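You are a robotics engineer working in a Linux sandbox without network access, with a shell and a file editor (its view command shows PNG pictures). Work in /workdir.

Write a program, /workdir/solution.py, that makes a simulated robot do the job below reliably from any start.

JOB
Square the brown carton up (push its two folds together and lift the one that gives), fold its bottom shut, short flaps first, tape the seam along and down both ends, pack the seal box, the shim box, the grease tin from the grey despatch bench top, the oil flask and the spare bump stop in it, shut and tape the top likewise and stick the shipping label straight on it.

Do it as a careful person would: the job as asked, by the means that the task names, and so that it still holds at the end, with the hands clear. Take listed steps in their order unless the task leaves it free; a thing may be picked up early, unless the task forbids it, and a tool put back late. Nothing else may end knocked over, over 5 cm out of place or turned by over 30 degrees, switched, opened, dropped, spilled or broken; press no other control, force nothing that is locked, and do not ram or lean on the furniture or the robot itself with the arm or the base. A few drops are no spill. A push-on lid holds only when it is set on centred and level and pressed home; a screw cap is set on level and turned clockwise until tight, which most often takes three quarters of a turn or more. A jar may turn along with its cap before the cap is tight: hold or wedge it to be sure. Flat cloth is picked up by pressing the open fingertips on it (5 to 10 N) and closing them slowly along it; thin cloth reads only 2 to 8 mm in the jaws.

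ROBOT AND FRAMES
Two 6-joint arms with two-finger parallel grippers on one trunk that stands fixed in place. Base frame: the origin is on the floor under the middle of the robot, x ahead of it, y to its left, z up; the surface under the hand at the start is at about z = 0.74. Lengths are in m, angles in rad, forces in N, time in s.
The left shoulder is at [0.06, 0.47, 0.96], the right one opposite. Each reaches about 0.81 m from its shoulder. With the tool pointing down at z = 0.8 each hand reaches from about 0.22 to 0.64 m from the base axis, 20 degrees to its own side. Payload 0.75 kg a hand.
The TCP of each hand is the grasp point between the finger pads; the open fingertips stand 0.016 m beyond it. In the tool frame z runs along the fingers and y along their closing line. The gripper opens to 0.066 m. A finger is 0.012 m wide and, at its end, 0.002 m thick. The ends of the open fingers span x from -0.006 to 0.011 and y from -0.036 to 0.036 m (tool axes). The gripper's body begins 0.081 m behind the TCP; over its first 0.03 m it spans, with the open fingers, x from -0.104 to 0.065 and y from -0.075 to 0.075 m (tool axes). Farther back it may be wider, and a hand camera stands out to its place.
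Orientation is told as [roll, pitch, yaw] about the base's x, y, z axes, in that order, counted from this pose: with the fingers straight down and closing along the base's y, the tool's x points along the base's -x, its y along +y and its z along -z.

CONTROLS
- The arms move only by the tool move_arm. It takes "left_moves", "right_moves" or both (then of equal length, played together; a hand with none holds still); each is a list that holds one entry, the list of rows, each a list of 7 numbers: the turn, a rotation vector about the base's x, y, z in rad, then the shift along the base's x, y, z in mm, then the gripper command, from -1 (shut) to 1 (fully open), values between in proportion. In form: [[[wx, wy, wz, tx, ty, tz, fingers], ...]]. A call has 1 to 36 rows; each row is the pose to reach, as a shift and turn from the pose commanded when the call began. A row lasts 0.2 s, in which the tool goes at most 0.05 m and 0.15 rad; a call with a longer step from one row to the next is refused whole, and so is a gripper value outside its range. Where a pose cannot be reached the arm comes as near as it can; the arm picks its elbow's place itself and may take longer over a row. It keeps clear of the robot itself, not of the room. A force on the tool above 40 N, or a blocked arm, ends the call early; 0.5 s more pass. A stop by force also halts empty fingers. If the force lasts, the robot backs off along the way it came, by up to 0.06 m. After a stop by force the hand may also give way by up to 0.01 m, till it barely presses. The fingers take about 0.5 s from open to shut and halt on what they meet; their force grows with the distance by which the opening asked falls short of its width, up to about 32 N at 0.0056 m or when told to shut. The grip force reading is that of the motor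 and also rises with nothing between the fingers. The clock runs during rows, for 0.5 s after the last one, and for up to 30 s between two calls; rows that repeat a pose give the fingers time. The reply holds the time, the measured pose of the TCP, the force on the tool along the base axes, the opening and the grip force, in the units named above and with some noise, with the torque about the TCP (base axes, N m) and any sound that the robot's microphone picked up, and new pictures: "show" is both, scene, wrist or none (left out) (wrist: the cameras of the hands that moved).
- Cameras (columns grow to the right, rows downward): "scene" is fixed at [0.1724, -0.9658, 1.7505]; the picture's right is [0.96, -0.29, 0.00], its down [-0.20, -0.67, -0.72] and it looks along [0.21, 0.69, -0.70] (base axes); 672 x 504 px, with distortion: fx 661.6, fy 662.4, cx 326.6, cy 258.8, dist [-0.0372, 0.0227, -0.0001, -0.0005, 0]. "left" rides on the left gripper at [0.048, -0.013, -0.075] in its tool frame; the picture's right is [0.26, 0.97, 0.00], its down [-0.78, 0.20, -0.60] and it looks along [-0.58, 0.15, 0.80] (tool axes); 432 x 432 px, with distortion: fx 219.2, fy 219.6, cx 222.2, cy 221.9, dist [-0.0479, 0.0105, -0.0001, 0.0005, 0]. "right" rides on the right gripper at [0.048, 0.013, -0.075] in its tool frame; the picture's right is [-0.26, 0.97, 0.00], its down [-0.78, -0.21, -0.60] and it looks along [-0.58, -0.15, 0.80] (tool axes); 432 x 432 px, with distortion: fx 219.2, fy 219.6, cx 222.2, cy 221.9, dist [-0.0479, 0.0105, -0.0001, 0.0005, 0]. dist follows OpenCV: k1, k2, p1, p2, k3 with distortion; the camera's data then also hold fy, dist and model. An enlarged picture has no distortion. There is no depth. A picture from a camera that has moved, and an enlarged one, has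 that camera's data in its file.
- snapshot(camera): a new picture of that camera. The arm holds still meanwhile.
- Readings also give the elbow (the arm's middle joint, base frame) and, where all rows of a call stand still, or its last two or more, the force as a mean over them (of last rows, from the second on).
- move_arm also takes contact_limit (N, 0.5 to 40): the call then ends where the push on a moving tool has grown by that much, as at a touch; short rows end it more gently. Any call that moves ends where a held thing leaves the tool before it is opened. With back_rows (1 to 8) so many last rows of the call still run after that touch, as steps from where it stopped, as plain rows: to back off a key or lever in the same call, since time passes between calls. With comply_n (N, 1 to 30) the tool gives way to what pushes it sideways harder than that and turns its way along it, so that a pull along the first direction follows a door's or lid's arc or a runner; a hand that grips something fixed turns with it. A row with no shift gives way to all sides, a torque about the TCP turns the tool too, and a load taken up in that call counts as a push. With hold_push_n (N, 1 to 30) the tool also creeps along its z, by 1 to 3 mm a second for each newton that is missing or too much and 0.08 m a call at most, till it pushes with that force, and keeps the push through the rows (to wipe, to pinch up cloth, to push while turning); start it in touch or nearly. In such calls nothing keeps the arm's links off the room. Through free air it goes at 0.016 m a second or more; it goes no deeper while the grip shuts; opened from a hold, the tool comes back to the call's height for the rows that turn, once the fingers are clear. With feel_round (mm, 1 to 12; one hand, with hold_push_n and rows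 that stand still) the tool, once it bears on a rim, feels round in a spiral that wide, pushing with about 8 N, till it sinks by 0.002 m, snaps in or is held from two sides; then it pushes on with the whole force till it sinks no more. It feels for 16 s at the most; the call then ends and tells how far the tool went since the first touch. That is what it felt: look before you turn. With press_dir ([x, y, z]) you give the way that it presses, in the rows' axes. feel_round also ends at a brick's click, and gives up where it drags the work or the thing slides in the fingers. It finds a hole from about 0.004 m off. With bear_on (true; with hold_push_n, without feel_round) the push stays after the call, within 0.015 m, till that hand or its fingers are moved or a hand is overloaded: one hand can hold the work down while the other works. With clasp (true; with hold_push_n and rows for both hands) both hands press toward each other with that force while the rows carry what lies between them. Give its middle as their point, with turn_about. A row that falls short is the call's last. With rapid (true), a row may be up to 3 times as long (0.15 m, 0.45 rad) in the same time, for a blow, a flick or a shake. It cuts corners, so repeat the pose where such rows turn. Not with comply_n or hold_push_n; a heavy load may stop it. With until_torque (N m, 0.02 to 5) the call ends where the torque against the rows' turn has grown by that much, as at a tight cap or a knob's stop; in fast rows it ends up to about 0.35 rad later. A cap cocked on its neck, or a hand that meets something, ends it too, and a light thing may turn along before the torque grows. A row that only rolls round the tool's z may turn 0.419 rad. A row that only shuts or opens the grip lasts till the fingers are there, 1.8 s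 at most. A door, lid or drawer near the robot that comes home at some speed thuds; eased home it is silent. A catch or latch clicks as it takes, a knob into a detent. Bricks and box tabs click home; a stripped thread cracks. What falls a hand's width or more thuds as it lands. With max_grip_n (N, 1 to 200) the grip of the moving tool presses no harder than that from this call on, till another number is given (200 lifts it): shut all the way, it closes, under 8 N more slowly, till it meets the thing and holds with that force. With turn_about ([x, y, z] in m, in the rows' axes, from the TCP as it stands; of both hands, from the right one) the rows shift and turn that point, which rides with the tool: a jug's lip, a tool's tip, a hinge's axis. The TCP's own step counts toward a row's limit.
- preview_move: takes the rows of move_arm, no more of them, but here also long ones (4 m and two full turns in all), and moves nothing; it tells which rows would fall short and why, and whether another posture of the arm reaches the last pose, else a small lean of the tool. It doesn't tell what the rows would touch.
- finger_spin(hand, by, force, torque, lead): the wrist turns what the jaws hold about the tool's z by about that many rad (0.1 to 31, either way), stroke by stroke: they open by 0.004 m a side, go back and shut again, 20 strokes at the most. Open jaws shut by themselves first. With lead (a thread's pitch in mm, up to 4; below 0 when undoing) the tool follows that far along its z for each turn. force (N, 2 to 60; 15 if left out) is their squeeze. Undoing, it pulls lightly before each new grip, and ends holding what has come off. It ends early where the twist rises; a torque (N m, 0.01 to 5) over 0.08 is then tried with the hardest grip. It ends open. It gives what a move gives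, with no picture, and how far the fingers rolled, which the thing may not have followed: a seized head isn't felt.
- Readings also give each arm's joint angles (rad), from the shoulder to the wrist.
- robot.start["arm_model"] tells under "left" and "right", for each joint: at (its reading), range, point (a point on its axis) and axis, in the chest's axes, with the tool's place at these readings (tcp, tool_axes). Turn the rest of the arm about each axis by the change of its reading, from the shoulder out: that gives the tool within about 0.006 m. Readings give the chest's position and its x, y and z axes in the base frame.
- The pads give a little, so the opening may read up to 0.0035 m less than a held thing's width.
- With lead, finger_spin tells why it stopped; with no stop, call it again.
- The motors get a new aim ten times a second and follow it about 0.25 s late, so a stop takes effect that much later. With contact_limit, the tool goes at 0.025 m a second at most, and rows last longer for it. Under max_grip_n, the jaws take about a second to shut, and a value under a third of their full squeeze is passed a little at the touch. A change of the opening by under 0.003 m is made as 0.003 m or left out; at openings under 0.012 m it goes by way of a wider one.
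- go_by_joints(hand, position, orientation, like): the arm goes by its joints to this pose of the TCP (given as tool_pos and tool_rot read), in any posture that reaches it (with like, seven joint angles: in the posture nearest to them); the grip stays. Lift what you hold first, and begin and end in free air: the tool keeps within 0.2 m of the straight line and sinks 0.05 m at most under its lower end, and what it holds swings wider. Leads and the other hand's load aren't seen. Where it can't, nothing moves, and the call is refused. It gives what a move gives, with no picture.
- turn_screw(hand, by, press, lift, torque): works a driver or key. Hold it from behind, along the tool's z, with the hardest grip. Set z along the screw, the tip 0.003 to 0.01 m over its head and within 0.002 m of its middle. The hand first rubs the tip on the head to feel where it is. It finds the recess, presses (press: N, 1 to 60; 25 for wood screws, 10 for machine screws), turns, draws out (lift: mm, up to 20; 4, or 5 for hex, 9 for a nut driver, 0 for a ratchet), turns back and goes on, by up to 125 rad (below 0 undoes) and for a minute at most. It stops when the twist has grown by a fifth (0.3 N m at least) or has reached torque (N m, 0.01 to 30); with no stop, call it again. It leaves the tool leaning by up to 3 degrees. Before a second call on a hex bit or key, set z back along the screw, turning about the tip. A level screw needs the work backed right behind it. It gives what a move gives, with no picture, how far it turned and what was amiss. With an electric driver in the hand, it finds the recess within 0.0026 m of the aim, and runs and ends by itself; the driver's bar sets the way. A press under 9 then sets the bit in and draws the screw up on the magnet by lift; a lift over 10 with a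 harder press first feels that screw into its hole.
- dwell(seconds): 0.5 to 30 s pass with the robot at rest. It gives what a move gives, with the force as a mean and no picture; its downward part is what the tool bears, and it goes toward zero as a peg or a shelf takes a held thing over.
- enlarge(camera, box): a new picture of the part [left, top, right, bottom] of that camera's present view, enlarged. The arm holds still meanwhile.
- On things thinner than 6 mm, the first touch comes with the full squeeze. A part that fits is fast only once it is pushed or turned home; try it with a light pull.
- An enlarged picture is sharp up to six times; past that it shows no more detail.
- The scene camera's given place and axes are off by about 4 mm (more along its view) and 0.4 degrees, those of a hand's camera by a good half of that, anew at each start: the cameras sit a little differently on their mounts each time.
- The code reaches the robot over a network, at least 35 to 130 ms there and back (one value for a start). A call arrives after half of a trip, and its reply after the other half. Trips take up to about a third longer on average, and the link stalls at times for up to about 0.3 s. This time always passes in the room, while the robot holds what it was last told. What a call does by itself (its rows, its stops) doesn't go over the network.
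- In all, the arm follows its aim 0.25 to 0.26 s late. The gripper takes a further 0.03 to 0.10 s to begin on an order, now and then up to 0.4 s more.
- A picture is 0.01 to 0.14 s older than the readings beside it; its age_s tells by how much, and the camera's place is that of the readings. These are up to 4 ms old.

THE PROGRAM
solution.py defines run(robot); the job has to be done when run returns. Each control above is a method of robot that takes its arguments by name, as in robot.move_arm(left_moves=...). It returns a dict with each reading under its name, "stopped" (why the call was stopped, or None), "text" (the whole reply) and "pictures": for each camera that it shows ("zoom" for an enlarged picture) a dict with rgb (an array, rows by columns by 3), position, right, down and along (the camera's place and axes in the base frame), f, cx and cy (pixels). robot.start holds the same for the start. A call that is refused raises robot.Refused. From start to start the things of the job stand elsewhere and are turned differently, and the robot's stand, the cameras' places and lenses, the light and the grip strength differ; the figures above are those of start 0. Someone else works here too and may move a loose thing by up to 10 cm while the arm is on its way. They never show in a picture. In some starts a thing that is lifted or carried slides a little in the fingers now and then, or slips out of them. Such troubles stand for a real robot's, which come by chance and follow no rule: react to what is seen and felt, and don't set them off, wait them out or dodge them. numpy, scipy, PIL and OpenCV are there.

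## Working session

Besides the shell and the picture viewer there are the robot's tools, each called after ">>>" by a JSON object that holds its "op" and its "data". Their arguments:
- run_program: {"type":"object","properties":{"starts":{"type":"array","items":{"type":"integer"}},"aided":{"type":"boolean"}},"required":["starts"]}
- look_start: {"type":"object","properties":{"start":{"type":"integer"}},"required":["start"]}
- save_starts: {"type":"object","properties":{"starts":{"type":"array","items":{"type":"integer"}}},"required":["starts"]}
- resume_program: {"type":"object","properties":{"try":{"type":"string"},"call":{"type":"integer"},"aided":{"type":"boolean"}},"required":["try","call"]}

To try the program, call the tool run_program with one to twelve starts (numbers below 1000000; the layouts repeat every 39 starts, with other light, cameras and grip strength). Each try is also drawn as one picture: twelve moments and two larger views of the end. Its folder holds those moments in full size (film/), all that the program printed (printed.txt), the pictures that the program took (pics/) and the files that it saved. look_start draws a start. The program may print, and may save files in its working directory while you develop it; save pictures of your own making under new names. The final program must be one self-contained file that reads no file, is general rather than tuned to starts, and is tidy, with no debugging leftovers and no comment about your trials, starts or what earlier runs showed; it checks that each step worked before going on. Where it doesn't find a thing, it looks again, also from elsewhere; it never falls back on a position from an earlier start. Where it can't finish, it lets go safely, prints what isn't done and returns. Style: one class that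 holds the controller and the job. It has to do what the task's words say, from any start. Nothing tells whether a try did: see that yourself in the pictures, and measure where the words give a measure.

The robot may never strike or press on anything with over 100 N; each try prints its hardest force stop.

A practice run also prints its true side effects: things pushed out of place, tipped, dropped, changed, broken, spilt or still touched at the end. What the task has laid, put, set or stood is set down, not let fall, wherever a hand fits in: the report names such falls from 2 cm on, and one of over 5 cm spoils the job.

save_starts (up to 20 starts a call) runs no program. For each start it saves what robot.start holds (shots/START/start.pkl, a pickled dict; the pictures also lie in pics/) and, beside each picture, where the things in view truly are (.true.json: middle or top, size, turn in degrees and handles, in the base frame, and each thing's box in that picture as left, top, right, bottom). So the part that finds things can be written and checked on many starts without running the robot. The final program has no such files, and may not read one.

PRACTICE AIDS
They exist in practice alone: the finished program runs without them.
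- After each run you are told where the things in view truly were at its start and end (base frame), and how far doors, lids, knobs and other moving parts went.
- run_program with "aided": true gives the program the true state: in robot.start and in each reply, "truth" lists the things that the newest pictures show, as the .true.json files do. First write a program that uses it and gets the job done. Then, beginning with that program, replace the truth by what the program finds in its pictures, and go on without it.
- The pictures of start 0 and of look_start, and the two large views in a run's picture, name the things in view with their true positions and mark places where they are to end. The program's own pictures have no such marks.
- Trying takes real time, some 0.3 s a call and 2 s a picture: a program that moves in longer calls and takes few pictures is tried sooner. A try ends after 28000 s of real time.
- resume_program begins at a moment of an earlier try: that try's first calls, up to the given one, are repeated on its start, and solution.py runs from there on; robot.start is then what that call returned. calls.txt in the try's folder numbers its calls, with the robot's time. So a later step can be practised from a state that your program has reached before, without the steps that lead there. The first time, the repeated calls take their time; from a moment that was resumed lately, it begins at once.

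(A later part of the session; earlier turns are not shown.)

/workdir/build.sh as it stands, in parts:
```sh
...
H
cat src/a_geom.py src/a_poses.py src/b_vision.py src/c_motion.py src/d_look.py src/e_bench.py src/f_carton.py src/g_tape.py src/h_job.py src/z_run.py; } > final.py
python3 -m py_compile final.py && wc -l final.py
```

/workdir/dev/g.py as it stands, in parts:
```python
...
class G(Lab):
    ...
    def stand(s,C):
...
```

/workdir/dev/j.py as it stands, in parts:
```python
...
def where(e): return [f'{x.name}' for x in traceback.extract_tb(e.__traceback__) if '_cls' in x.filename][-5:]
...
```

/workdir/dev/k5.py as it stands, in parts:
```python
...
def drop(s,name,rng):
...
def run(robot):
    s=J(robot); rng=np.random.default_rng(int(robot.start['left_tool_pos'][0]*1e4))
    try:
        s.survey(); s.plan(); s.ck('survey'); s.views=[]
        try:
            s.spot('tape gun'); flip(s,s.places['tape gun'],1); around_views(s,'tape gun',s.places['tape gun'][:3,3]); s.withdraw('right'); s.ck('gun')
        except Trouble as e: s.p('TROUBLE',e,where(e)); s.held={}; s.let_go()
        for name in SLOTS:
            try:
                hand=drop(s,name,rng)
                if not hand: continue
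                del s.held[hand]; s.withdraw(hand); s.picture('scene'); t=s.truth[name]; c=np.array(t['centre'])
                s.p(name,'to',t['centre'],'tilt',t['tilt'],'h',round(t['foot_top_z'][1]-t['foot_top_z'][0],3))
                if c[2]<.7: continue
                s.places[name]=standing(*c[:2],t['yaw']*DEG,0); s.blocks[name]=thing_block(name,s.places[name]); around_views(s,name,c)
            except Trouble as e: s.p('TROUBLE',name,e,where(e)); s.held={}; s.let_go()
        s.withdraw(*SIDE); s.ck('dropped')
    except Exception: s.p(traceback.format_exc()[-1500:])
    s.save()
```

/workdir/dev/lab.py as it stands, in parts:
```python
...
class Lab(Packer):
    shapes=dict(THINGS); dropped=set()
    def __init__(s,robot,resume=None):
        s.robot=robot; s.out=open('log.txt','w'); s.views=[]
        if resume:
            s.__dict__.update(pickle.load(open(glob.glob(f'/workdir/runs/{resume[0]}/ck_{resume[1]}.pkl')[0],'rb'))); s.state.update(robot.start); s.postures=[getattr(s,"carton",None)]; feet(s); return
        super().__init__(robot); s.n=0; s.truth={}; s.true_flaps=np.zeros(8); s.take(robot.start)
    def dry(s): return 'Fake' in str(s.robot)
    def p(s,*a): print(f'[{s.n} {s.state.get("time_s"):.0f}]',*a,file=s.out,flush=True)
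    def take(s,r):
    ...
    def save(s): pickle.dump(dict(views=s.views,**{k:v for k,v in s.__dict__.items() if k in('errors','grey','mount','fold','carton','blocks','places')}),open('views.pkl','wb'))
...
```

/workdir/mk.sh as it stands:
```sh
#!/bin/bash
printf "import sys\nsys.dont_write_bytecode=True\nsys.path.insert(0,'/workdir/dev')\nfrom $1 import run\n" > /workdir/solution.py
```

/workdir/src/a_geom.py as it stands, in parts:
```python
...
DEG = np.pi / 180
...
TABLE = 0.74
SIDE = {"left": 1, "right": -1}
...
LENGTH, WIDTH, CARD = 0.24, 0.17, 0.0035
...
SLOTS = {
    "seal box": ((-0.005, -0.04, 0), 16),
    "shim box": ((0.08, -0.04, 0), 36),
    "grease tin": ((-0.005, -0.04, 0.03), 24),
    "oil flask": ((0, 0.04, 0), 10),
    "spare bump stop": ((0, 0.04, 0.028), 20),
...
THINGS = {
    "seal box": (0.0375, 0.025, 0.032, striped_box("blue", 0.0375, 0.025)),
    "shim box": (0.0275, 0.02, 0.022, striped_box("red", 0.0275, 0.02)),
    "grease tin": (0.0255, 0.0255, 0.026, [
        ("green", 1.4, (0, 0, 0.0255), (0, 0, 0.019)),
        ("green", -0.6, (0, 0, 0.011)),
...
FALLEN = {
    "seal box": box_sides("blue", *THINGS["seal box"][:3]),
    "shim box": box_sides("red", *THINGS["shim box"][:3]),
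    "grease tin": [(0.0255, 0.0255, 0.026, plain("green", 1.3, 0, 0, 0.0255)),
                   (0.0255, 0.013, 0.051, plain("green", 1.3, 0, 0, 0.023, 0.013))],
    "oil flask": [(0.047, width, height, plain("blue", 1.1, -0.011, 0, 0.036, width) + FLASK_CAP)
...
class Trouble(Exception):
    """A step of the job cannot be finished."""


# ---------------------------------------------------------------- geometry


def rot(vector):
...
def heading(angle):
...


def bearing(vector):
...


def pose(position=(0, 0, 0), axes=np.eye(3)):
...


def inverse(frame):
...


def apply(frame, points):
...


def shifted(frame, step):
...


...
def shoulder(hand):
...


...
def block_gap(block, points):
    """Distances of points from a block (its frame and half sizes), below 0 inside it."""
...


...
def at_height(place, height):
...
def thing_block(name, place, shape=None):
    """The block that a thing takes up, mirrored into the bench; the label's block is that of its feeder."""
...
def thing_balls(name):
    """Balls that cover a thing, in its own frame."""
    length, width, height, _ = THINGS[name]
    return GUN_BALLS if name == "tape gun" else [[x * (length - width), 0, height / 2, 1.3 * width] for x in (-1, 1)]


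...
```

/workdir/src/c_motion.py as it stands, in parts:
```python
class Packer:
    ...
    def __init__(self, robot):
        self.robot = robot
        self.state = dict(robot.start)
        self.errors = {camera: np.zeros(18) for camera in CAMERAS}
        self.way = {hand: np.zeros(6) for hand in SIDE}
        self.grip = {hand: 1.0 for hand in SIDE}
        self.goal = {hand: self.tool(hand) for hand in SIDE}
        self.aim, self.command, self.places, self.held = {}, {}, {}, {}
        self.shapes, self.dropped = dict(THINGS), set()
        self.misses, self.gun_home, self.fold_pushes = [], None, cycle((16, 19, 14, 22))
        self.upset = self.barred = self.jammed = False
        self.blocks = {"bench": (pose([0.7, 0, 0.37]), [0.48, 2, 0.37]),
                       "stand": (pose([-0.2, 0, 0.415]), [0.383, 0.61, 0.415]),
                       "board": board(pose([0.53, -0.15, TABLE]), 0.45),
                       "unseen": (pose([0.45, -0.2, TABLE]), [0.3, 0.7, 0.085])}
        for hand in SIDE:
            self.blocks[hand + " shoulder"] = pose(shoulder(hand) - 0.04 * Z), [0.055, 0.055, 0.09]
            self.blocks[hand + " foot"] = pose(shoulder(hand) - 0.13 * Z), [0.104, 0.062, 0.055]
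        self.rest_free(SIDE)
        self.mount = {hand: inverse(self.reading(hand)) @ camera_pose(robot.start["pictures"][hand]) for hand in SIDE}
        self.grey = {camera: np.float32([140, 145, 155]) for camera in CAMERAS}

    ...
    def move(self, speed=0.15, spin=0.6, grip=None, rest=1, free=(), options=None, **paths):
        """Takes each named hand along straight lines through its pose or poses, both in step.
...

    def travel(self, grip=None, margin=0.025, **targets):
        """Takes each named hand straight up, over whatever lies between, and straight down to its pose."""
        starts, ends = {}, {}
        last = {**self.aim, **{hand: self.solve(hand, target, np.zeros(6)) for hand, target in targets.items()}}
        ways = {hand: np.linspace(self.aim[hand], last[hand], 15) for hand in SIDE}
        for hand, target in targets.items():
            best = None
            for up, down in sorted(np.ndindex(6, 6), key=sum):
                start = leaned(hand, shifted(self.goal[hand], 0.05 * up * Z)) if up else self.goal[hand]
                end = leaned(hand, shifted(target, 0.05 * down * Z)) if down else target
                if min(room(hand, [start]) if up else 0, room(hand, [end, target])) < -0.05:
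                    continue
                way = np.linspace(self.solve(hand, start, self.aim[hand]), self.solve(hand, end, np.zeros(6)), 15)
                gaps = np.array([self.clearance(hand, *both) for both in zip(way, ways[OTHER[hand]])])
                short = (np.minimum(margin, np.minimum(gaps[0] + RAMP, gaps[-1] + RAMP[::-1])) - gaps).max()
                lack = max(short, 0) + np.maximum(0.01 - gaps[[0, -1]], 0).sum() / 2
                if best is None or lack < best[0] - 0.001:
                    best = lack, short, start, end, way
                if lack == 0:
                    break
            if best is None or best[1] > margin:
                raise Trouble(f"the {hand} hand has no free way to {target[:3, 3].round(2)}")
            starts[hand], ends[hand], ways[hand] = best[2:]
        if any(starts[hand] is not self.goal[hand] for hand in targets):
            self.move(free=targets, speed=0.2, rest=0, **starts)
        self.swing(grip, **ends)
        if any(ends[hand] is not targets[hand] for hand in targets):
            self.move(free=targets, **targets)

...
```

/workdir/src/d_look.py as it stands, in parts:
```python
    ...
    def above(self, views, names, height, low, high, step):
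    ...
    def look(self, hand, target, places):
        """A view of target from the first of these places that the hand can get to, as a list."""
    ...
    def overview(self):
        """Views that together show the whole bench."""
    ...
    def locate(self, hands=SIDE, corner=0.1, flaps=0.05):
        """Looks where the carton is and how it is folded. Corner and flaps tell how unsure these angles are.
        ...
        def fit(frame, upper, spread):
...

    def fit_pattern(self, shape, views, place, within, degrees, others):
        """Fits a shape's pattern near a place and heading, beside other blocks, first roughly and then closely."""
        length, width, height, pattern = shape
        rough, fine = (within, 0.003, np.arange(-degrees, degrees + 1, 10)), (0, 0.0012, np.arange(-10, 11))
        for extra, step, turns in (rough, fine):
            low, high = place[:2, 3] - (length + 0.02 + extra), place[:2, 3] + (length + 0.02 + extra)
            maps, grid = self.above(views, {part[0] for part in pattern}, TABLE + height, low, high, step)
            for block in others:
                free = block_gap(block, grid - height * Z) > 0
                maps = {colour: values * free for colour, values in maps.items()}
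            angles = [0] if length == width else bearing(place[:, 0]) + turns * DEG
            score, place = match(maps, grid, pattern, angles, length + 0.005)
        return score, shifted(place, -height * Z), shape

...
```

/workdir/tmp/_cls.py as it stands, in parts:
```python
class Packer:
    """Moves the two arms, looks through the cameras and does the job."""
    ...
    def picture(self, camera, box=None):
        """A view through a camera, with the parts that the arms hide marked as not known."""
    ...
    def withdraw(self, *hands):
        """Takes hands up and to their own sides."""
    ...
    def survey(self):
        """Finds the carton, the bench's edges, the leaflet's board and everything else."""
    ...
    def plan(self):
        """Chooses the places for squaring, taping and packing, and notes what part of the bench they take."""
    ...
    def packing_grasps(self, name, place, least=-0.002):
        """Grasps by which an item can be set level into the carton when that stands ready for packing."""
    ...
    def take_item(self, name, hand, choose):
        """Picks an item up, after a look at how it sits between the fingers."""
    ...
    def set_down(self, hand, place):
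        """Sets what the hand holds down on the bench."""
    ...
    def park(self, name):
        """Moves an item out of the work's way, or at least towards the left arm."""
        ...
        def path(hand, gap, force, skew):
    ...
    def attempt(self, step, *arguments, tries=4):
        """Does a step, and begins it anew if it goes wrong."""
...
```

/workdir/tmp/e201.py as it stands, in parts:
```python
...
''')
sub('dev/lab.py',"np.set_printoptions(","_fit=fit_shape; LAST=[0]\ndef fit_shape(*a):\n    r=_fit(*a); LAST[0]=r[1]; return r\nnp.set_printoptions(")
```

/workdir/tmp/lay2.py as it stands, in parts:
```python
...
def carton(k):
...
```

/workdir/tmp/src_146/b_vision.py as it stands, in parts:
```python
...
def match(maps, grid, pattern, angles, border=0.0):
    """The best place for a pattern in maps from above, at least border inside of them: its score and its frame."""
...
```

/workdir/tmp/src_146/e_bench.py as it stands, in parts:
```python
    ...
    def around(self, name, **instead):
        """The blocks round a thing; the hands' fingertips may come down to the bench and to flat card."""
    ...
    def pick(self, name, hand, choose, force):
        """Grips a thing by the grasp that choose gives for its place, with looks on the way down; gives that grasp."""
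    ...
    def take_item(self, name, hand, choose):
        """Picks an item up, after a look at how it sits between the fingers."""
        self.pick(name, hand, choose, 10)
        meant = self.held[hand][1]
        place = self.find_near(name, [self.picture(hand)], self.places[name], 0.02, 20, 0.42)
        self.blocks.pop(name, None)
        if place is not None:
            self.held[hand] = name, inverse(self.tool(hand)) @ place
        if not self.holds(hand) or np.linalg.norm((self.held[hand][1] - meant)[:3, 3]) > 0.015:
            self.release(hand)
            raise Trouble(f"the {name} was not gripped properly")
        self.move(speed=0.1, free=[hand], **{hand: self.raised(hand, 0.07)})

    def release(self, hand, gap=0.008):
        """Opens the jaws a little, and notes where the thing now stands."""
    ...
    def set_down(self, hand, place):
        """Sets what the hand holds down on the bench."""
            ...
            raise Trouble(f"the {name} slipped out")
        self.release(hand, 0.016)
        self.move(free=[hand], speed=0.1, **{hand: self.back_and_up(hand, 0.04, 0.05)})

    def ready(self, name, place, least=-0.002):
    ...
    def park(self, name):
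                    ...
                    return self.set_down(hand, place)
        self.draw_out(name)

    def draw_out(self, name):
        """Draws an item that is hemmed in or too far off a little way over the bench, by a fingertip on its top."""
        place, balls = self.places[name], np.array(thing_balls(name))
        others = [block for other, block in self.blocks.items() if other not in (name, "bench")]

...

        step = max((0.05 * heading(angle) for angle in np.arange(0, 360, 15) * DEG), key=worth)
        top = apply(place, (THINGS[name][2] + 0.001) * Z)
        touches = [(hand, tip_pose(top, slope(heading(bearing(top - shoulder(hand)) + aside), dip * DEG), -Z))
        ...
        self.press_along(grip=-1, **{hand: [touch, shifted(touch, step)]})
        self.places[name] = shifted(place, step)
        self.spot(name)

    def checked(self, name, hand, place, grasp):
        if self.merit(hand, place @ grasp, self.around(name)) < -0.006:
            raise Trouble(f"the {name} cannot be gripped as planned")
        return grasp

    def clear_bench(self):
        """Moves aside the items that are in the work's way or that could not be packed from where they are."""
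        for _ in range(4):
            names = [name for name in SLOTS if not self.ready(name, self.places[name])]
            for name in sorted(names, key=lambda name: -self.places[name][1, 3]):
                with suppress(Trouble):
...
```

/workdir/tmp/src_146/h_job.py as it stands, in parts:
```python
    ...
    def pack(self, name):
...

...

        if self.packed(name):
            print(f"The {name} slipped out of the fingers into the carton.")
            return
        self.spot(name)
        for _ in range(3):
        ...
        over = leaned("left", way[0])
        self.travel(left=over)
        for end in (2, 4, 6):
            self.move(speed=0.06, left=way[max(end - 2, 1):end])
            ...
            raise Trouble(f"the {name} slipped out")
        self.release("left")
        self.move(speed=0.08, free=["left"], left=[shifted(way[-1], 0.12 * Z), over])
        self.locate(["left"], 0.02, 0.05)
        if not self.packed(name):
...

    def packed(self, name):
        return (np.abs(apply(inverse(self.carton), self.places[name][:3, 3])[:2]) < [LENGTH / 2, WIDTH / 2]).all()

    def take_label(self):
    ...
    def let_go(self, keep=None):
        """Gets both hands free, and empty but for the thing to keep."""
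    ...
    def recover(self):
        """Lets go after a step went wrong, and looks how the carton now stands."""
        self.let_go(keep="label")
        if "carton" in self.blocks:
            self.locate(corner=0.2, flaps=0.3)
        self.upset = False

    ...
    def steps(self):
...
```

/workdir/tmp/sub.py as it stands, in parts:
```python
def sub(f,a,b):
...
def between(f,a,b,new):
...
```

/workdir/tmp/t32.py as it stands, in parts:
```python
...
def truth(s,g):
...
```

```bash
cd /workdir && python3 - <<'EOF'
import sys; sys.path.insert(0,'tmp')
from sub import *
between('src/d_look.py','    def fit_pattern(',None,'''    def fit_pattern(self, name, shape, views, place, within, degrees):
        """Fits the pattern of a thing's shape near a place and heading, first roughly and then closely.

        The plain sides of an item that has fallen over are only sought where nothing else is.
        """
        length, width, height, pattern = shape
        rough, fine = (within, 0.003, np.arange(-degrees, degrees + 1, 10)), (0, 0.0012, np.arange(-10, 11))
        for extra, step, turns in (rough, fine):
            low, high = place[:2, 3] - (length + 0.02 + extra), place[:2, 3] + (length + 0.02 + extra)
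            maps, grid = self.above(views, {part[0] for part in pattern}, TABLE + height, low, high, step)
            if shape != THINGS[name]:
                free = np.all([block_gap(block, grid + (0.005 - height) * Z) > 0 for block in self.around(name)], axis=0)
                maps = {colour: values * free for colour, values in maps.items()}
            angles = [0] if length == width else bearing(place[:, 0]) + turns * DEG
            score, place = match(maps, grid, pattern, angles, length + 0.005)
        return score, shifted(place, -height * Z), shape

    def find_near(self, name, views, place, within=0.13, degrees=180, least=0.52, fallen=False):
        """Finds a thing near a place and heading, and notes where it is. If it has fallen, it may lie any way."""
        degrees = min(degrees, 60) if name == "label" else degrees
        shapes = [THINGS[name], *FALLEN[name]] if fallen else [self.shapes[name]]
        fits = [self.fit_pattern(name, shape, views, place, within, degrees) for shape in shapes]
        score, place, shape = max(fits, key=lambda fit: fit[0])
        if score < least + 0.18 * (shape != shapes[0]):
            return None
        self.places[name], self.shapes[name], self.blocks[name] = place, shape, thing_block(name, place, shape)
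        return place

    def spot(self, name, views=None, fallen=False):
        """Looks for a thing where it was last, from above and from aside, else all over the bench."""
        find = partial(self.find_near, name, fallen=fallen)
        for again in (False, True):
            if again or name not in self.places:
                views = self.overview() if again or not views else views
                if find(views, pose([0.45, -0.55 if name == "tape gun" else 0.05, TABLE]), 0.45, least=0.25) is None:
                    continue
            target = apply(self.places[name], THINGS[name][2] * Z)
            hand = min(SIDE, key=lambda hand: np.linalg.norm(target - shoulder(hand)) - 0.03 * SIDE[hand])
            way = bearing(shoulder(hand) - target)
            for aside, nearest, height in ((0, 0.04, 0.25), (1.2, 0.13, 0.3), (-1.2, 0.13, 0.3)):
                places = [target + (nearest + out) * heading(way + aside) + height * Z
                          for out in (0, 0.04, 0.08, 0.13, 0.18, -0.09)]
                if find(self.look(hand, target, places), self.places[name]) is not None:
                    return self.places[name]
        raise Missing(f"the {name} was not found")
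''')
sub('src/a_geom.py','''    """A step of the job cannot be finished."""
''','''    """A step of the job cannot be finished."""


class Missing(Trouble):
    """A thing is nowhere to be seen on the bench."""
''')
sub('src/c_motion.py','''        self.shapes, self.dropped = dict(THINGS), set()
''','''        self.shapes, self.handled = dict(THINGS), None
''')
sub('dev/lab.py','dropped=set()','handled=None')
sub('src/c_motion.py','''    def travel(self, grip=None, margin=0.025, **targets):
        """Takes each named hand straight up, over whatever lies between, and straight down to its pose."""''',
'''    def travel(self, grip=None, margin=0.025, rise=0.0, **targets):
        """Takes each named hand straight up, by rise if it can, over whatever lies between, and down to its pose."""''')
sub('src/c_motion.py','sorted(np.ndindex(6, 6), key=sum):','sorted(np.ndindex(6, 6), key=lambda steps: (0.05 * steps[0] < rise, sum(steps))):')
sub('src/e_bench.py','''        length, width, height, _ = THINGS[name]
        depth = 0.009''','''        length, width, height, _ = self.shapes[name]
        depth = 0.009''')
sub('src/e_bench.py','''        self.pick(name, hand, choose, 10)
''','''        self.handled = name
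        self.pick(name, hand, choose, 10)
''')
sub('src/e_bench.py','''        self.release(hand, 0.016)
''','''        self.release(hand, 0.016)
        self.handled = None
''')
sub('src/e_bench.py','''        self.draw_out(name)

    def draw_out(self, name):
        """Draws an item that is hemmed in or too far off a little way over the bench, by a fingertip on its top."""
''','''        self.draw_out(name, np.arange(0, 360, 15) * DEG)
        self.spot(name)

    def draw_out(self, name, ways):
        """Draws an item's top along by a fingertip, the freest of these ways: a flat one slides, a tall one tips."""
''')
sub('src/e_bench.py','''for angle in np.arange(0, 360, 15) * DEG), key=worth)
        top = apply(place, (THINGS[name][2] + 0.001) * Z)''','''for angle in ways), key=worth)
        top = apply(place, (self.shapes[name][2] + 0.001) * Z)''')
sub('src/e_bench.py','''        self.places[name] = shifted(place, step)
        self.spot(name)
''','''        self.places[name] = shifted(place, step)

    def trace(self, name):
        """Looks how an item lies that may have fallen, and tips it over if it stands on a narrow side."""
        for _ in range(7):
            last = self.places[name]
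            place = self.spot(name, fallen=True)
            if np.linalg.norm((place - last)[:3, 3]) < 0.03:
                if self.shapes[name][2] < THINGS[name][2] + 0.005:
                    return
                self.draw_out(name, bearing(place[:, 1]) + np.array([0, np.pi]))
        raise Trouble(f"the {name} does not come to lie flat")
''')
sub('src/h_job.py','''        if self.packed(name):
            print(f"The {name} slipped out of the fingers into the carton.")
            return
''','''        if self.packed(name):
            del self.blocks[name]
            return
''')
sub('src/h_job.py','''        self.travel(left=over)
        for end''','''        self.travel(rise=0.14, left=over)
        for end''')
sub('src/h_job.py','''        self.release("left")
        self.move(speed=0.08, free=["left"], left=[shifted(way[-1], 0.12 * Z), over])''','''        self.release("left")
        self.handled = None
        self.move(speed=0.08, free=["left"], left=[shifted(way[-1], 0.12 * Z), over])''')
sub('src/h_job.py','''    def packed(self, name):
        return (np.abs(apply(inverse(self.carton), self.places[name][:3, 3])[:2]) < [LENGTH / 2, WIDTH / 2]).all()
''','''    def packed(self, name, slack=0.0):
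        """Whether an item's place lies within the carton, and its bottom is shut."""
        spot = np.abs(apply(inverse(self.carton), self.places[name][:3, 3])[:2]) - slack
        return self.flaps[4] > 75 * DEG and (spot < [LENGTH / 2, WIDTH / 2]).all()
''')
sub('src/h_job.py','''        """Lets go after a step went wrong, and looks how the carton now stands."""
        self.let_go(keep="label")
        if "carton" in self.blocks:
            self.locate(corner=0.2, flaps=0.3)
''','''        """Lets go after a step went wrong, and looks how the carton and the item that was being handled now stand."""
        self.let_go(keep="label")
        if "carton" in self.blocks:
            self.locate(corner=0.2, flaps=0.3)
        if self.handled:
            over_carton = self.packed(self.handled, 0.04)
            try:
                self.trace(self.handled)
            except Missing:
                if not over_carton:
                    raise
                print(f"The {self.handled} slipped out over the carton and is not on the bench, so it fell inside.")
                self.places[self.handled] = at_height(self.carton, 0)
            self.handled = None
''')
EOF
grep -n "flaps\[4\|note_carton" src/*.py; cat build.sh; ls runs/*/ck_turn.pkl | tail -40 | tr '\n' ' '
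```

```text
src/d_look.py:140:        self.note_carton(lying(slid(fold, x), 2 * DEG), 2 * DEG, np.zeros(8))
src/d_look.py:142:    def note_carton(self, frame, corner, flaps):
src/d_look.py:154:                angles = self.corner + x[3], np.r_[np.minimum(upper + x[4:], 92 * DEG), self.flaps[4:]]
src/d_look.py:168:                self.note_carton(*found)
src/f_carton.py:50:            self.note_carton(lying(way[-1], self.corner), self.corner, self.flaps)
src/f_carton.py:82:        self.note_carton(lying(fold, (2 + 16 * opened) * DEG), (2 + 16 * opened) * DEG, self.flaps)
src/f_carton.py:114:        self.note_carton(lying(fold, np.pi / 2), np.pi / 2, self.flaps)
src/f_carton.py:194:            self.note_carton(way[-1], (self.corner + np.pi / 2) / 2, self.flaps)
src/f_carton.py:225:            self.note_carton(place, self.corner, self.flaps)
src/f_carton.py:232:        if self.flaps[4] < 1:
src/f_carton.py:240:            self.note_carton(end @ pose(axes=rot(X * np.pi)), np.pi / 2, np.r_[OPEN, SHUT])
src/f_carton.py:263:        if self.barred or max(self.flaps[0], self.flaps[2]) > (-6 if self.flaps[4] > 1 else 8) * DEG:
src/f_carton.py:301:        self.note_carton(carton, self.corner, np.r_[SHUT, self.flaps[4:]])
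src/h_job.py:43:        return self.flaps[4] > 75 * DEG and (spot < [LENGTH / 2, WIDTH / 2]).all()
#!/bin/bash
cd /workdir
{ cat <<'H'
"""Squares up a flat carton, tapes its bottom, packs five things in it, tapes its top and labels it."""

H
cat src/a_geom.py src/a_poses.py src/b_vision.py src/c_motion.py src/d_look.py src/e_bench.py src/f_carton.py src/g_tape.py src/h_job.py src/z_run.py; } > final.py
python3 -m py_compile final.py && wc -l final.py
runs/095_start13/ck_turn.pkl runs/095_start2/ck_turn.pkl runs/100_start1/ck_turn.pkl runs/100_start2/ck_turn.pkl runs/100_start25/ck_turn.pkl runs/100_start3/ck_turn.pkl runs/100_start4/ck_turn.pkl runs/105_start1/ck_turn.pkl runs/105_start14/ck_turn.pkl runs/105_start3/ck_turn.pkl runs/105_start6/ck_turn.pkl runs/105_start8/ck_turn.pkl runs/105_start9/ck_turn.pkl runs/107_start0/ck_turn.pkl runs/107_start16/ck_turn.pkl runs/107_start18/ck_turn.pkl runs/107_start19/ck_turn.pkl runs/107_start20/ck_turn.pkl runs/108_start11/ck_turn.pkl runs/108_start21/ck_turn.pkl runs/108_start4/ck_turn.pkl runs/108_start5/ck_turn.pkl runs/108_start7/ck_turn.pkl runs/109_start13/ck_turn.pkl runs/109_start15/ck_turn.pkl runs/109_start17/ck_turn.pkl runs/109_start25/ck_turn.pkl runs/109_start29/ck_turn.pkl runs/109_start37/ck_turn.pkl runs/109_start4/ck_turn.pkl runs/114_start22/ck_turn.pkl runs/114_start23/ck_turn.pkl runs/114_start27/ck_turn.pkl runs/114_start51/ck_turn.pkl runs/123_start10/ck_turn.pkl runs/123_start12/ck_turn.pkl runs/123_start21/ck_turn.pkl runs/123_start25/ck_turn.pkl runs/123_start28/ck_turn.pkl runs/123_start30/ck_turn.pkl 
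```

```bash
cd /workdir && cat > dev/k6.py <<'EOF'
from k5 import *
def say(s,name,tag):
    s.picture('scene'); t=s.truth[name]; sh=s.shapes[name]; k=([THINGS[name]]+FALLEN[name]).index(sh)
    s.p('>>',name,tag,t['centre'],'tilt',t['tilt'],'z',np.round((np.array(t['foot_top_z'])-TABLE)*1e3),'shape',k,'err',((s.places[name][:2,3]-t['centre'][:2])*1e3).round(0))
class K(J):
    def find_near(s,name,views,*a,**k): return Packer.find_near(s,name,views,*a,**k)
    def locate(s,*a,**k): pass
    def draw_out(s,name,ways):
        say(s,name,'before draw'); super().draw_out(name,ways)
def run(robot):
    s=K(robot); rng=np.random.default_rng(int(robot.start['left_tool_pos'][0]*1e4))
    try:
        s.survey(); s.plan(); s.ck('survey'); s.views=[]
        for name in SLOTS:
            try:
                hand=drop(s,name,rng)
                if not hand: continue
                say(s,name,'dropped'); s.upset=True
                def regrip():
                    say(s,name,'traced'); s.spot(name)
                    for _ in range(3):
                        if not s.packing_grasps(name,s.places[name]): s.park(name)
                    def choose(p):
                        for g in s.packing_grasps(name,p): return g
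                        raise Trouble('no grasp')
                    s.take_item(name,'left',choose); s.set_down('left',s.places[name]); say(s,name,'OK')
                s.attempt(regrip,tries=3)
            except Trouble as e: s.p('>> TROUBLE',name,e,where(e)); s.handled=None; s.upset=False; s.let_go()
        s.withdraw(*SIDE); s.ck('dropped')
    except Exception: s.p(traceback.format_exc()[-1500:])
    s.save()
EOF
echo '{}' > dev/cfg.json; ./mk.sh k6
```

```text
(no output)
```

>>> {"op": "run_program", "data": {"starts": [1,2,6,3,8], "aided": true}}

```text
start 1: the program ran to its end; ended at 596 s after 425 calls; force stops 0; side effects: w kit oil was dropped, not set down; oil flask was let fall 5 cm into its place; picture: runs/157_start1/film.png
truly, at the start (base frame, m): brown carton middle [0.47, -0.115, 0.742], turned -90.0 degrees; seal box middle [0.458, 0.29, 0.756], turned 163.0 degrees; brown carton inside top [0.425, -0.115, 0.828], turned -90.0 degrees; shim box middle [0.424, 0.106, 0.751], turned -175.0 degrees; grease tin middle [0.337, 0.213, 0.753], turned -52.0 degrees; oil flask middle [0.44, 0.193, 0.755], turned -93.0 degrees; spare bump stop middle [0.54, 0.072, 0.76], turned 147.0 degrees; shipping label middle [0.625, 0.145, 0.815], turned -90.0 degrees; brown carton left bottom flap middle [0.38, -0.08, 0.749], turned to 0.0 degrees (shut 90.0, open 0.0); brown carton front bottom flap middle [0.376, -0.115, 0.742], turned to 0.0 degrees (shut 90.0, open 0.0); label feeder middle [0.651, 0.145, 0.777], turned -90.0 degrees; brown carton back bottom flap middle [0.376, -0.285, 0.752], turned to 0.0 degrees (shut 90.0, open 0.0); brown carton left wall middle [0.47, -0.08, 0.749], turned to 2.0 degrees (shut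 90.0, open 0.0); brown carton right bottom flap middle [0.38, -0.32, 0.745], turned to -0.0 degrees (shut 90.0, open 0.0); brown carton back wall middle [0.47, -0.285, 0.752], turned to 178.0 degrees (shut 90.0, open 0.0); brown carton left top flap middle [0.56, -0.08, 0.749], turned to 0.0 degrees (shut 90.0, open 0.0)
truly, at the end (base frame, m): 
truly, parts that move: brown carton left bottom flap turns from 90 (shut) to 0 (open) degrees: 0 at the start, 0 to 0 on the way, 0 at the end; brown carton front bottom flap turns from 90 (shut) to 0 (open) degrees: 0 at the start, 0 to 0 on the way, 0 at the end; brown carton back bottom flap turns from 90 (shut) to 0 (open) degrees: 0 at the start, 0 to 0 on the way, 0 at the end; brown carton left wall turns from 90 (shut) to 0 (open) degrees: 2 at the start, 2 to 2 on the way, 2 at the end; brown carton right bottom flap turns from 90 (shut) to 0 (open) degrees: -0 at the start, -0 to -0 on the way, -0 at the end; brown carton back wall turns from 90 (shut) to 0 (open) degrees: 178 at the start, 178 to 178 on the way, 178 at the end; brown carton left top flap turns from 90 (shut) to 0 (open) degrees: 0 at the start, 0 to 0 on the way, 0 at the end; brown carton right wall turns from 90 (shut) to 0 (open) degrees: 2 at the start, 2 to 2 on the way, 2 at the end

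start 2: the program ran to its end; ended at 509 s after 379 calls; force stops 0; side effects: w kit seals was dropped, not set down; seal box was let fall 8 cm into its place; oil flask was let fall 5 cm into its place; spare bump stop was let fall 5 cm into its place; picture: runs/157_start2/film.png
truly, at the start (base frame, m): brown carton middle [0.467, -0.152, 0.742], turned -82.0 degrees; seal box middle [0.264, -0.027, 0.756], turned -80.0 degrees; brown carton inside top [0.423, -0.158, 0.828], turned -82.0 degrees; shim box middle [0.372, 0.038, 0.751], turned -115.0 degrees; grease tin middle [0.492, 0.081, 0.753], turned 123.0 degrees; oil flask middle [0.451, 0.197, 0.755], turned 121.0 degrees; spare bump stop middle [0.304, 0.198, 0.76], turned -138.0 degrees; shipping label middle [0.616, 0.122, 0.815], turned -86.0 degrees; brown carton back wall middle [0.49, -0.321, 0.752], turned to 178.0 degrees (shut 90.0, open 0.0); brown carton back bottom flap middle [0.397, -0.333, 0.752], turned to 0.0 degrees (shut 90.0, open 0.0); brown carton back top flap middle [0.583, -0.308, 0.752], turned to 0.0 degrees (shut 90.0, open 0.0); brown carton front bottom flap middle [0.374, -0.165, 0.742], turned to 0.0 degrees (shut 90.0, open 0.0); brown carton left wall middle [0.462, -0.117, 0.749], turned to 2.0 degrees (shut 90.0, open 0.0); brown carton left bottom flap middle [0.373, -0.13, 0.749], turned to 0.0 degrees (shut 90.0, open 0.0); brown carton front top flap middle [0.56, -0.139, 0.742], turned to 0.0 degrees (shut 90.0, open 0.0); brown carton left top flap middle [0.551, -0.105, 0.749], turned to 0.0 degrees (shut 90.0, open 0.0)
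truly, at the end (base frame, m): seal box middle [0.336, 0.03, 0.775], turned -164.0 degrees; brown carton inside top [0.423, -0.158, 0.828], turned -82.0 degrees; shim box middle [0.372, 0.038, 0.751], turned -115.0 degrees; grease tin middle [0.463, 0.08, 0.753], turned 59.0 degrees; oil flask middle [0.483, 0.169, 0.755], turned -120.0 degrees; spare bump stop middle [0.337, 0.165, 0.76], turned 78.0 degrees; shipping label middle [0.616, 0.122, 0.815], turned -86.0 degrees; brown carton back bottom flap middle [0.397, -0.333, 0.752], turned to 0.0 degrees (shut 90.0, open 0.0); red tape gun middle [0.493, -0.642, 0.769], turned 15.0 degrees; brown carton back wall middle [0.49, -0.321, 0.752], turned to 178.0 degrees (shut 90.0, open 0.0)
truly, parts that move: brown carton back wall turns from 90 (shut) to 0 (open) degrees: 178 at the start, 178 to 178 on the way, 178 at the end; brown carton back bottom flap turns from 90 (shut) to 0 (open) degrees: 0 at the start, 0 to 0 on the way, 0 at the end; brown carton back top flap turns from 90 (shut) to 0 (open) degrees: 0 at the start, 0 to 0 on the way, 0 at the end; brown carton front bottom flap turns from 90 (shut) to 0 (open) degrees: 0 at the start, 0 to 0 on the way, 0 at the end; brown carton left wall turns from 90 (shut) to 0 (open) degrees: 2 at the start, 2 to 2 on the way, 2 at the end; brown carton left bottom flap turns from 90 (shut) to 0 (open) degrees: 0 at the start, 0 to 0 on the way, 0 at the end; brown carton front top flap turns from 90 (shut) to 0 (open) degrees: 0 at the start, 0 to 0 on the way, 0 at the end; brown carton left top flap turns from 90 (shut) to 0 (open) degrees: 0 at the start, 0 to 0 on the way, 0 at the end

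start 6: the program ran to its end; ended at 648 s after 453 calls; force stops 0; side effects: w kit stop was dropped, not set down; spare bump stop was let fall 8 cm into its place; picture: runs/157_start6/film.png
truly, at the start (base frame, m): brown carton middle [0.425, -0.242, 0.742], turned -76.0 degrees; seal box middle [0.232, 0.149, 0.756], turned 106.0 degrees; brown carton inside top [0.382, -0.253, 0.828], turned -76.0 degrees; shim box middle [0.359, -0.01, 0.751], turned 169.0 degrees; grease tin middle [0.272, -0.02, 0.753], turned 3.0 degrees; oil flask middle [0.417, 0.252, 0.755], turned 31.0 degrees; spare bump stop middle [0.377, 0.139, 0.76], turned 143.0 degrees; shipping label middle [0.592, 0.048, 0.815], turned -69.0 degrees; brown carton front bottom flap middle [0.334, -0.265, 0.742], turned to 0.0 degrees (shut 90.0, open 0.0); brown carton left bottom flap middle [0.329, -0.23, 0.749], turned to 0.0 degrees (shut 90.0, open 0.0); brown carton back bottom flap middle [0.376, -0.429, 0.752], turned to 0.0 degrees (shut 90.0, open 0.0); brown carton left wall middle [0.417, -0.208, 0.749], turned to 2.0 degrees (shut 90.0, open 0.0); brown carton back wall middle [0.467, -0.406, 0.752], turned to 178.0 degrees (shut 90.0, open 0.0); brown carton front top flap middle [0.516, -0.219, 0.742], turned to 0.0 degrees (shut 90.0, open 0.0); brown carton left top flap middle [0.504, -0.186, 0.749], turned to 0.0 degrees (shut 90.0, open 0.0); brown carton back top flap middle [0.558, -0.384, 0.752], turned to 0.0 degrees (shut 90.0, open 0.0)
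truly, at the end (base frame, m): 
truly, parts that move: brown carton front bottom flap turns from 90 (shut) to 0 (open) degrees: 0 at the start, 0 to 0 on the way, 0 at the end; brown carton left bottom flap turns from 90 (shut) to 0 (open) degrees: 0 at the start, 0 to 0 on the way, 0 at the end; brown carton back bottom flap turns from 90 (shut) to 0 (open) degrees: 0 at the start, 0 to 0 on the way, 0 at the end; brown carton left wall turns from 90 (shut) to 0 (open) degrees: 2 at the start, 2 to 2 on the way, 2 at the end; brown carton back wall turns from 90 (shut) to 0 (open) degrees: 178 at the start, 178 to 178 on the way, 178 at the end; brown carton front top flap turns from 90 (shut) to 0 (open) degrees: 0 at the start, 0 to 0 on the way, 0 at the end; brown carton left top flap turns from 90 (shut) to 0 (open) degrees: 0 at the start, 0 to 0 on the way, 0 at the end; brown carton back top flap turns from 90 (shut) to 0 (open) degrees: 0 at the start, 0 to 0 on the way, 0 at the end

start 3: the program ran to its end; ended at 639 s after 463 calls; force stops 0; side effects: w kit oil was dropped, not set down; oil flask was let fall 6 cm into its place; picture: runs/157_start3/film.png
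truly, at the start (base frame, m): brown carton middle [0.413, -0.203, 0.742], turned -71.0 degrees; seal box middle [0.341, 0.18, 0.756], turned -15.0 degrees; brown carton inside top [0.371, -0.218, 0.828], turned -71.0 degrees; shim box middle [0.399, 0.025, 0.751], turned -159.0 degrees; grease tin middle [0.483, 0.064, 0.753], turned -72.0 degrees; oil flask middle [0.467, 0.162, 0.755], turned 20.0 degrees; spare bump stop middle [0.582, -0.059, 0.76], turned 164.0 degrees; shipping label middle [0.671, 0.111, 0.815], turned -110.0 degrees; brown carton back wall middle [0.47, -0.363, 0.752], turned to 178.0 degrees (shut 90.0, open 0.0); brown carton back top flap middle [0.558, -0.332, 0.752], turned to 0.0 degrees (shut 90.0, open 0.0); brown carton right wall middle [0.482, -0.396, 0.745], turned to 2.0 degrees (shut 90.0, open 0.0); brown carton back bottom flap middle [0.381, -0.394, 0.752], turned to 0.0 degrees (shut 90.0, open 0.0); brown carton right top flap middle [0.566, -0.366, 0.745], turned to -0.0 degrees (shut 90.0, open 0.0); brown carton left wall middle [0.402, -0.17, 0.749], turned to 2.0 degrees (shut 90.0, open 0.0); brown carton front top flap middle [0.502, -0.172, 0.742], turned to 0.0 degrees (shut 90.0, open 0.0); brown carton right bottom flap middle [0.397, -0.426, 0.745], turned to -0.0 degrees (shut 90.0, open 0.0)
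truly, at the end (base frame, m): seal box middle [0.457, 0.305, 0.756], turned -164.0 degrees; brown carton inside top [0.371, -0.218, 0.828], turned -71.0 degrees; shim box middle [0.561, 0.3, 0.751], turned -69.0 degrees; grease tin middle [0.331, 0.108, 0.753], turned 168.0 degrees; oil flask middle [0.513, 0.196, 0.755], turned 148.0 degrees; spare bump stop middle [0.572, 0.138, 0.761], turned -129.0 degrees; shipping label middle [0.671, 0.111, 0.815], turned -110.0 degrees; brown carton back bottom flap middle [0.381, -0.394, 0.752], turned to 0.0 degrees (shut 90.0, open 0.0); brown carton right bottom flap middle [0.397, -0.426, 0.745], turned to -0.0 degrees (shut 90.0, open 0.0); brown carton back wall middle [0.47, -0.363, 0.752], turned to 178.0 degrees (shut 90.0, open 0.0); brown carton right wall middle [0.482, -0.396, 0.745], turned to 2.0 degrees (shut 90.0, open 0.0); brown carton front bottom flap middle [0.325, -0.234, 0.742], turned to 0.0 degrees (shut 90.0, open 0.0); red tape gun middle [0.521, -0.583, 0.769], turned -8.0 degrees; brown carton left bottom flap middle [0.317, -0.2, 0.749], turned to 0.0 degrees (shut 90.0, open 0.0)
truly, parts that move: brown carton back wall turns from 90 (shut) to 0 (open) degrees: 178 at the start, 178 to 178 on the way, 178 at the end; brown carton back top flap turns from 90 (shut) to 0 (open) degrees: 0 at the start, 0 to 0 on the way, 0 at the end; brown carton right wall turns from 90 (shut) to 0 (open) degrees: 2 at the start, 2 to 2 on the way, 2 at the end; brown carton back bottom flap turns from 90 (shut) to 0 (open) degrees: 0 at the start, 0 to 0 on the way, 0 at the end; brown carton right top flap turns from 90 (shut) to 0 (open) degrees: -0 at the start, -0 to -0 on the way, -0 at the end; brown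 carton left wall turns from 90 (shut) to 0 (open) degrees: 2 at the start, 2 to 2 on the way, 2 at the end; brown carton front top flap turns from 90 (shut) to 0 (open) degrees: 0 at the start, 0 to 0 on the way, 0 at the end; brown carton right bottom flap turns from 90 (shut) to 0 (open) degrees: -0 at the start, -0 to -0 on the way, -0 at the end

start 8: the program ran to its end; ended at 714 s after 468 calls; force stops 0; side effects: w kit grease on the floor; w kit grease was dropped, not set down; w kit seals was dropped, not set down; w kit shims was dropped, not set down; seal box was let fall 8 cm into its place; shim box was let fall 9 cm into its place; picture: runs/157_start8/film.png
truly, at the start (base frame, m): brown carton middle [0.314, -0.144, 0.742], turned -96.0 degrees; seal box middle [0.284, 0.192, 0.756], turned -138.0 degrees; brown carton inside top [0.27, -0.139, 0.828], turned -96.0 degrees; shim box middle [0.235, 0.035, 0.751], turned -69.0 degrees; grease tin middle [0.405, 0.28, 0.753], turned 92.0 degrees; oil flask middle [0.378, 0.087, 0.755], turned 34.0 degrees; spare bump stop middle [0.488, -0.004, 0.76], turned -83.0 degrees; shipping label middle [0.591, 0.041, 0.815], turned -102.0 degrees; brown carton left top flap middle [0.407, -0.118, 0.749], turned to 0.0 degrees (shut 90.0, open 0.0); brown carton front top flap middle [0.408, -0.153, 0.742], turned to 0.0 degrees (shut 90.0, open 0.0); brown carton left wall middle [0.318, -0.109, 0.749], turned to 2.0 degrees (shut 90.0, open 0.0); brown carton back top flap middle [0.391, -0.322, 0.752], turned to 0.0 degrees (shut 90.0, open 0.0); brown carton back wall middle [0.297, -0.313, 0.752], turned to 178.0 degrees (shut 90.0, open 0.0); brown carton left bottom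 flap middle [0.228, -0.1, 0.749], turned to 0.0 degrees (shut 90.0, open 0.0); brown carton front bottom flap middle [0.221, -0.134, 0.742], turned to 0.0 degrees (shut 90.0, open 0.0); brown carton back bottom flap middle [0.204, -0.303, 0.752], turned to 0.0 degrees (shut 90.0, open 0.0)
truly, at the end (base frame, m): seal box middle [0.378, 0.206, 0.756], turned -123.0 degrees; brown carton inside top [0.267, -0.143, 0.829], turned -94.0 degrees; shim box middle [0.261, 0.007, 0.751], turned -80.0 degrees; oil flask middle [0.498, 0.295, 0.755], turned -20.0 degrees; spare bump stop middle [0.233, 0.077, 0.761], turned 44.0 degrees; shipping label middle [0.591, 0.041, 0.815], turned -102.0 degrees; brown carton right bottom flap middle [0.206, -0.343, 0.745], turned to -0.0 degrees (shut 90.0, open 0.0); red tape gun middle [0.396, -0.601, 0.769], turned 10.0 degrees; brown carton back wall middle [0.298, -0.315, 0.752], turned to 178.0 degrees (shut 90.0, open 0.0); brown carton back bottom flap middle [0.205, -0.308, 0.752], turned to 0.0 degrees (shut 90.0, open 0.0); brown carton back top flap middle [0.392, -0.323, 0.752], turned to 0.0 degrees (shut 90.0, open 0.0)
truly, parts that move: brown carton left top flap turns from 90 (shut) to 0 (open) degrees: 0 at the start, 0 to 0.4 on the way, 0.4 at the end; brown carton front top flap turns from 90 (shut) to 0 (open) degrees: 0 at the start, 0 to 0 on the way, -0 at the end; brown carton left wall turns from 90 (shut) to 0 (open) degrees: 2 at the start, 2 to 2 on the way, 2 at the end; brown carton back top flap turns from 90 (shut) to 0 (open) degrees: 0 at the start, 0 to 0 on the way, 0 at the end; brown carton back wall turns from 90 (shut) to 0 (open) degrees: 178 at the start, 178 to 178 on the way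, 178 at the end; brown carton left bottom flap turns from 90 (shut) to 0 (open) degrees: 0 at the start, 0 to 0 on the way, 0 at the end; brown carton front bottom flap turns from 90 (shut) to 0 (open) degrees: 0 at the start, 0 to 0 on the way, 0 at the end; brown carton back bottom flap turns from 90 (shut) to 0 (open) degrees: 0 at the start, 0 to 0 on the way, 0 at the end
```

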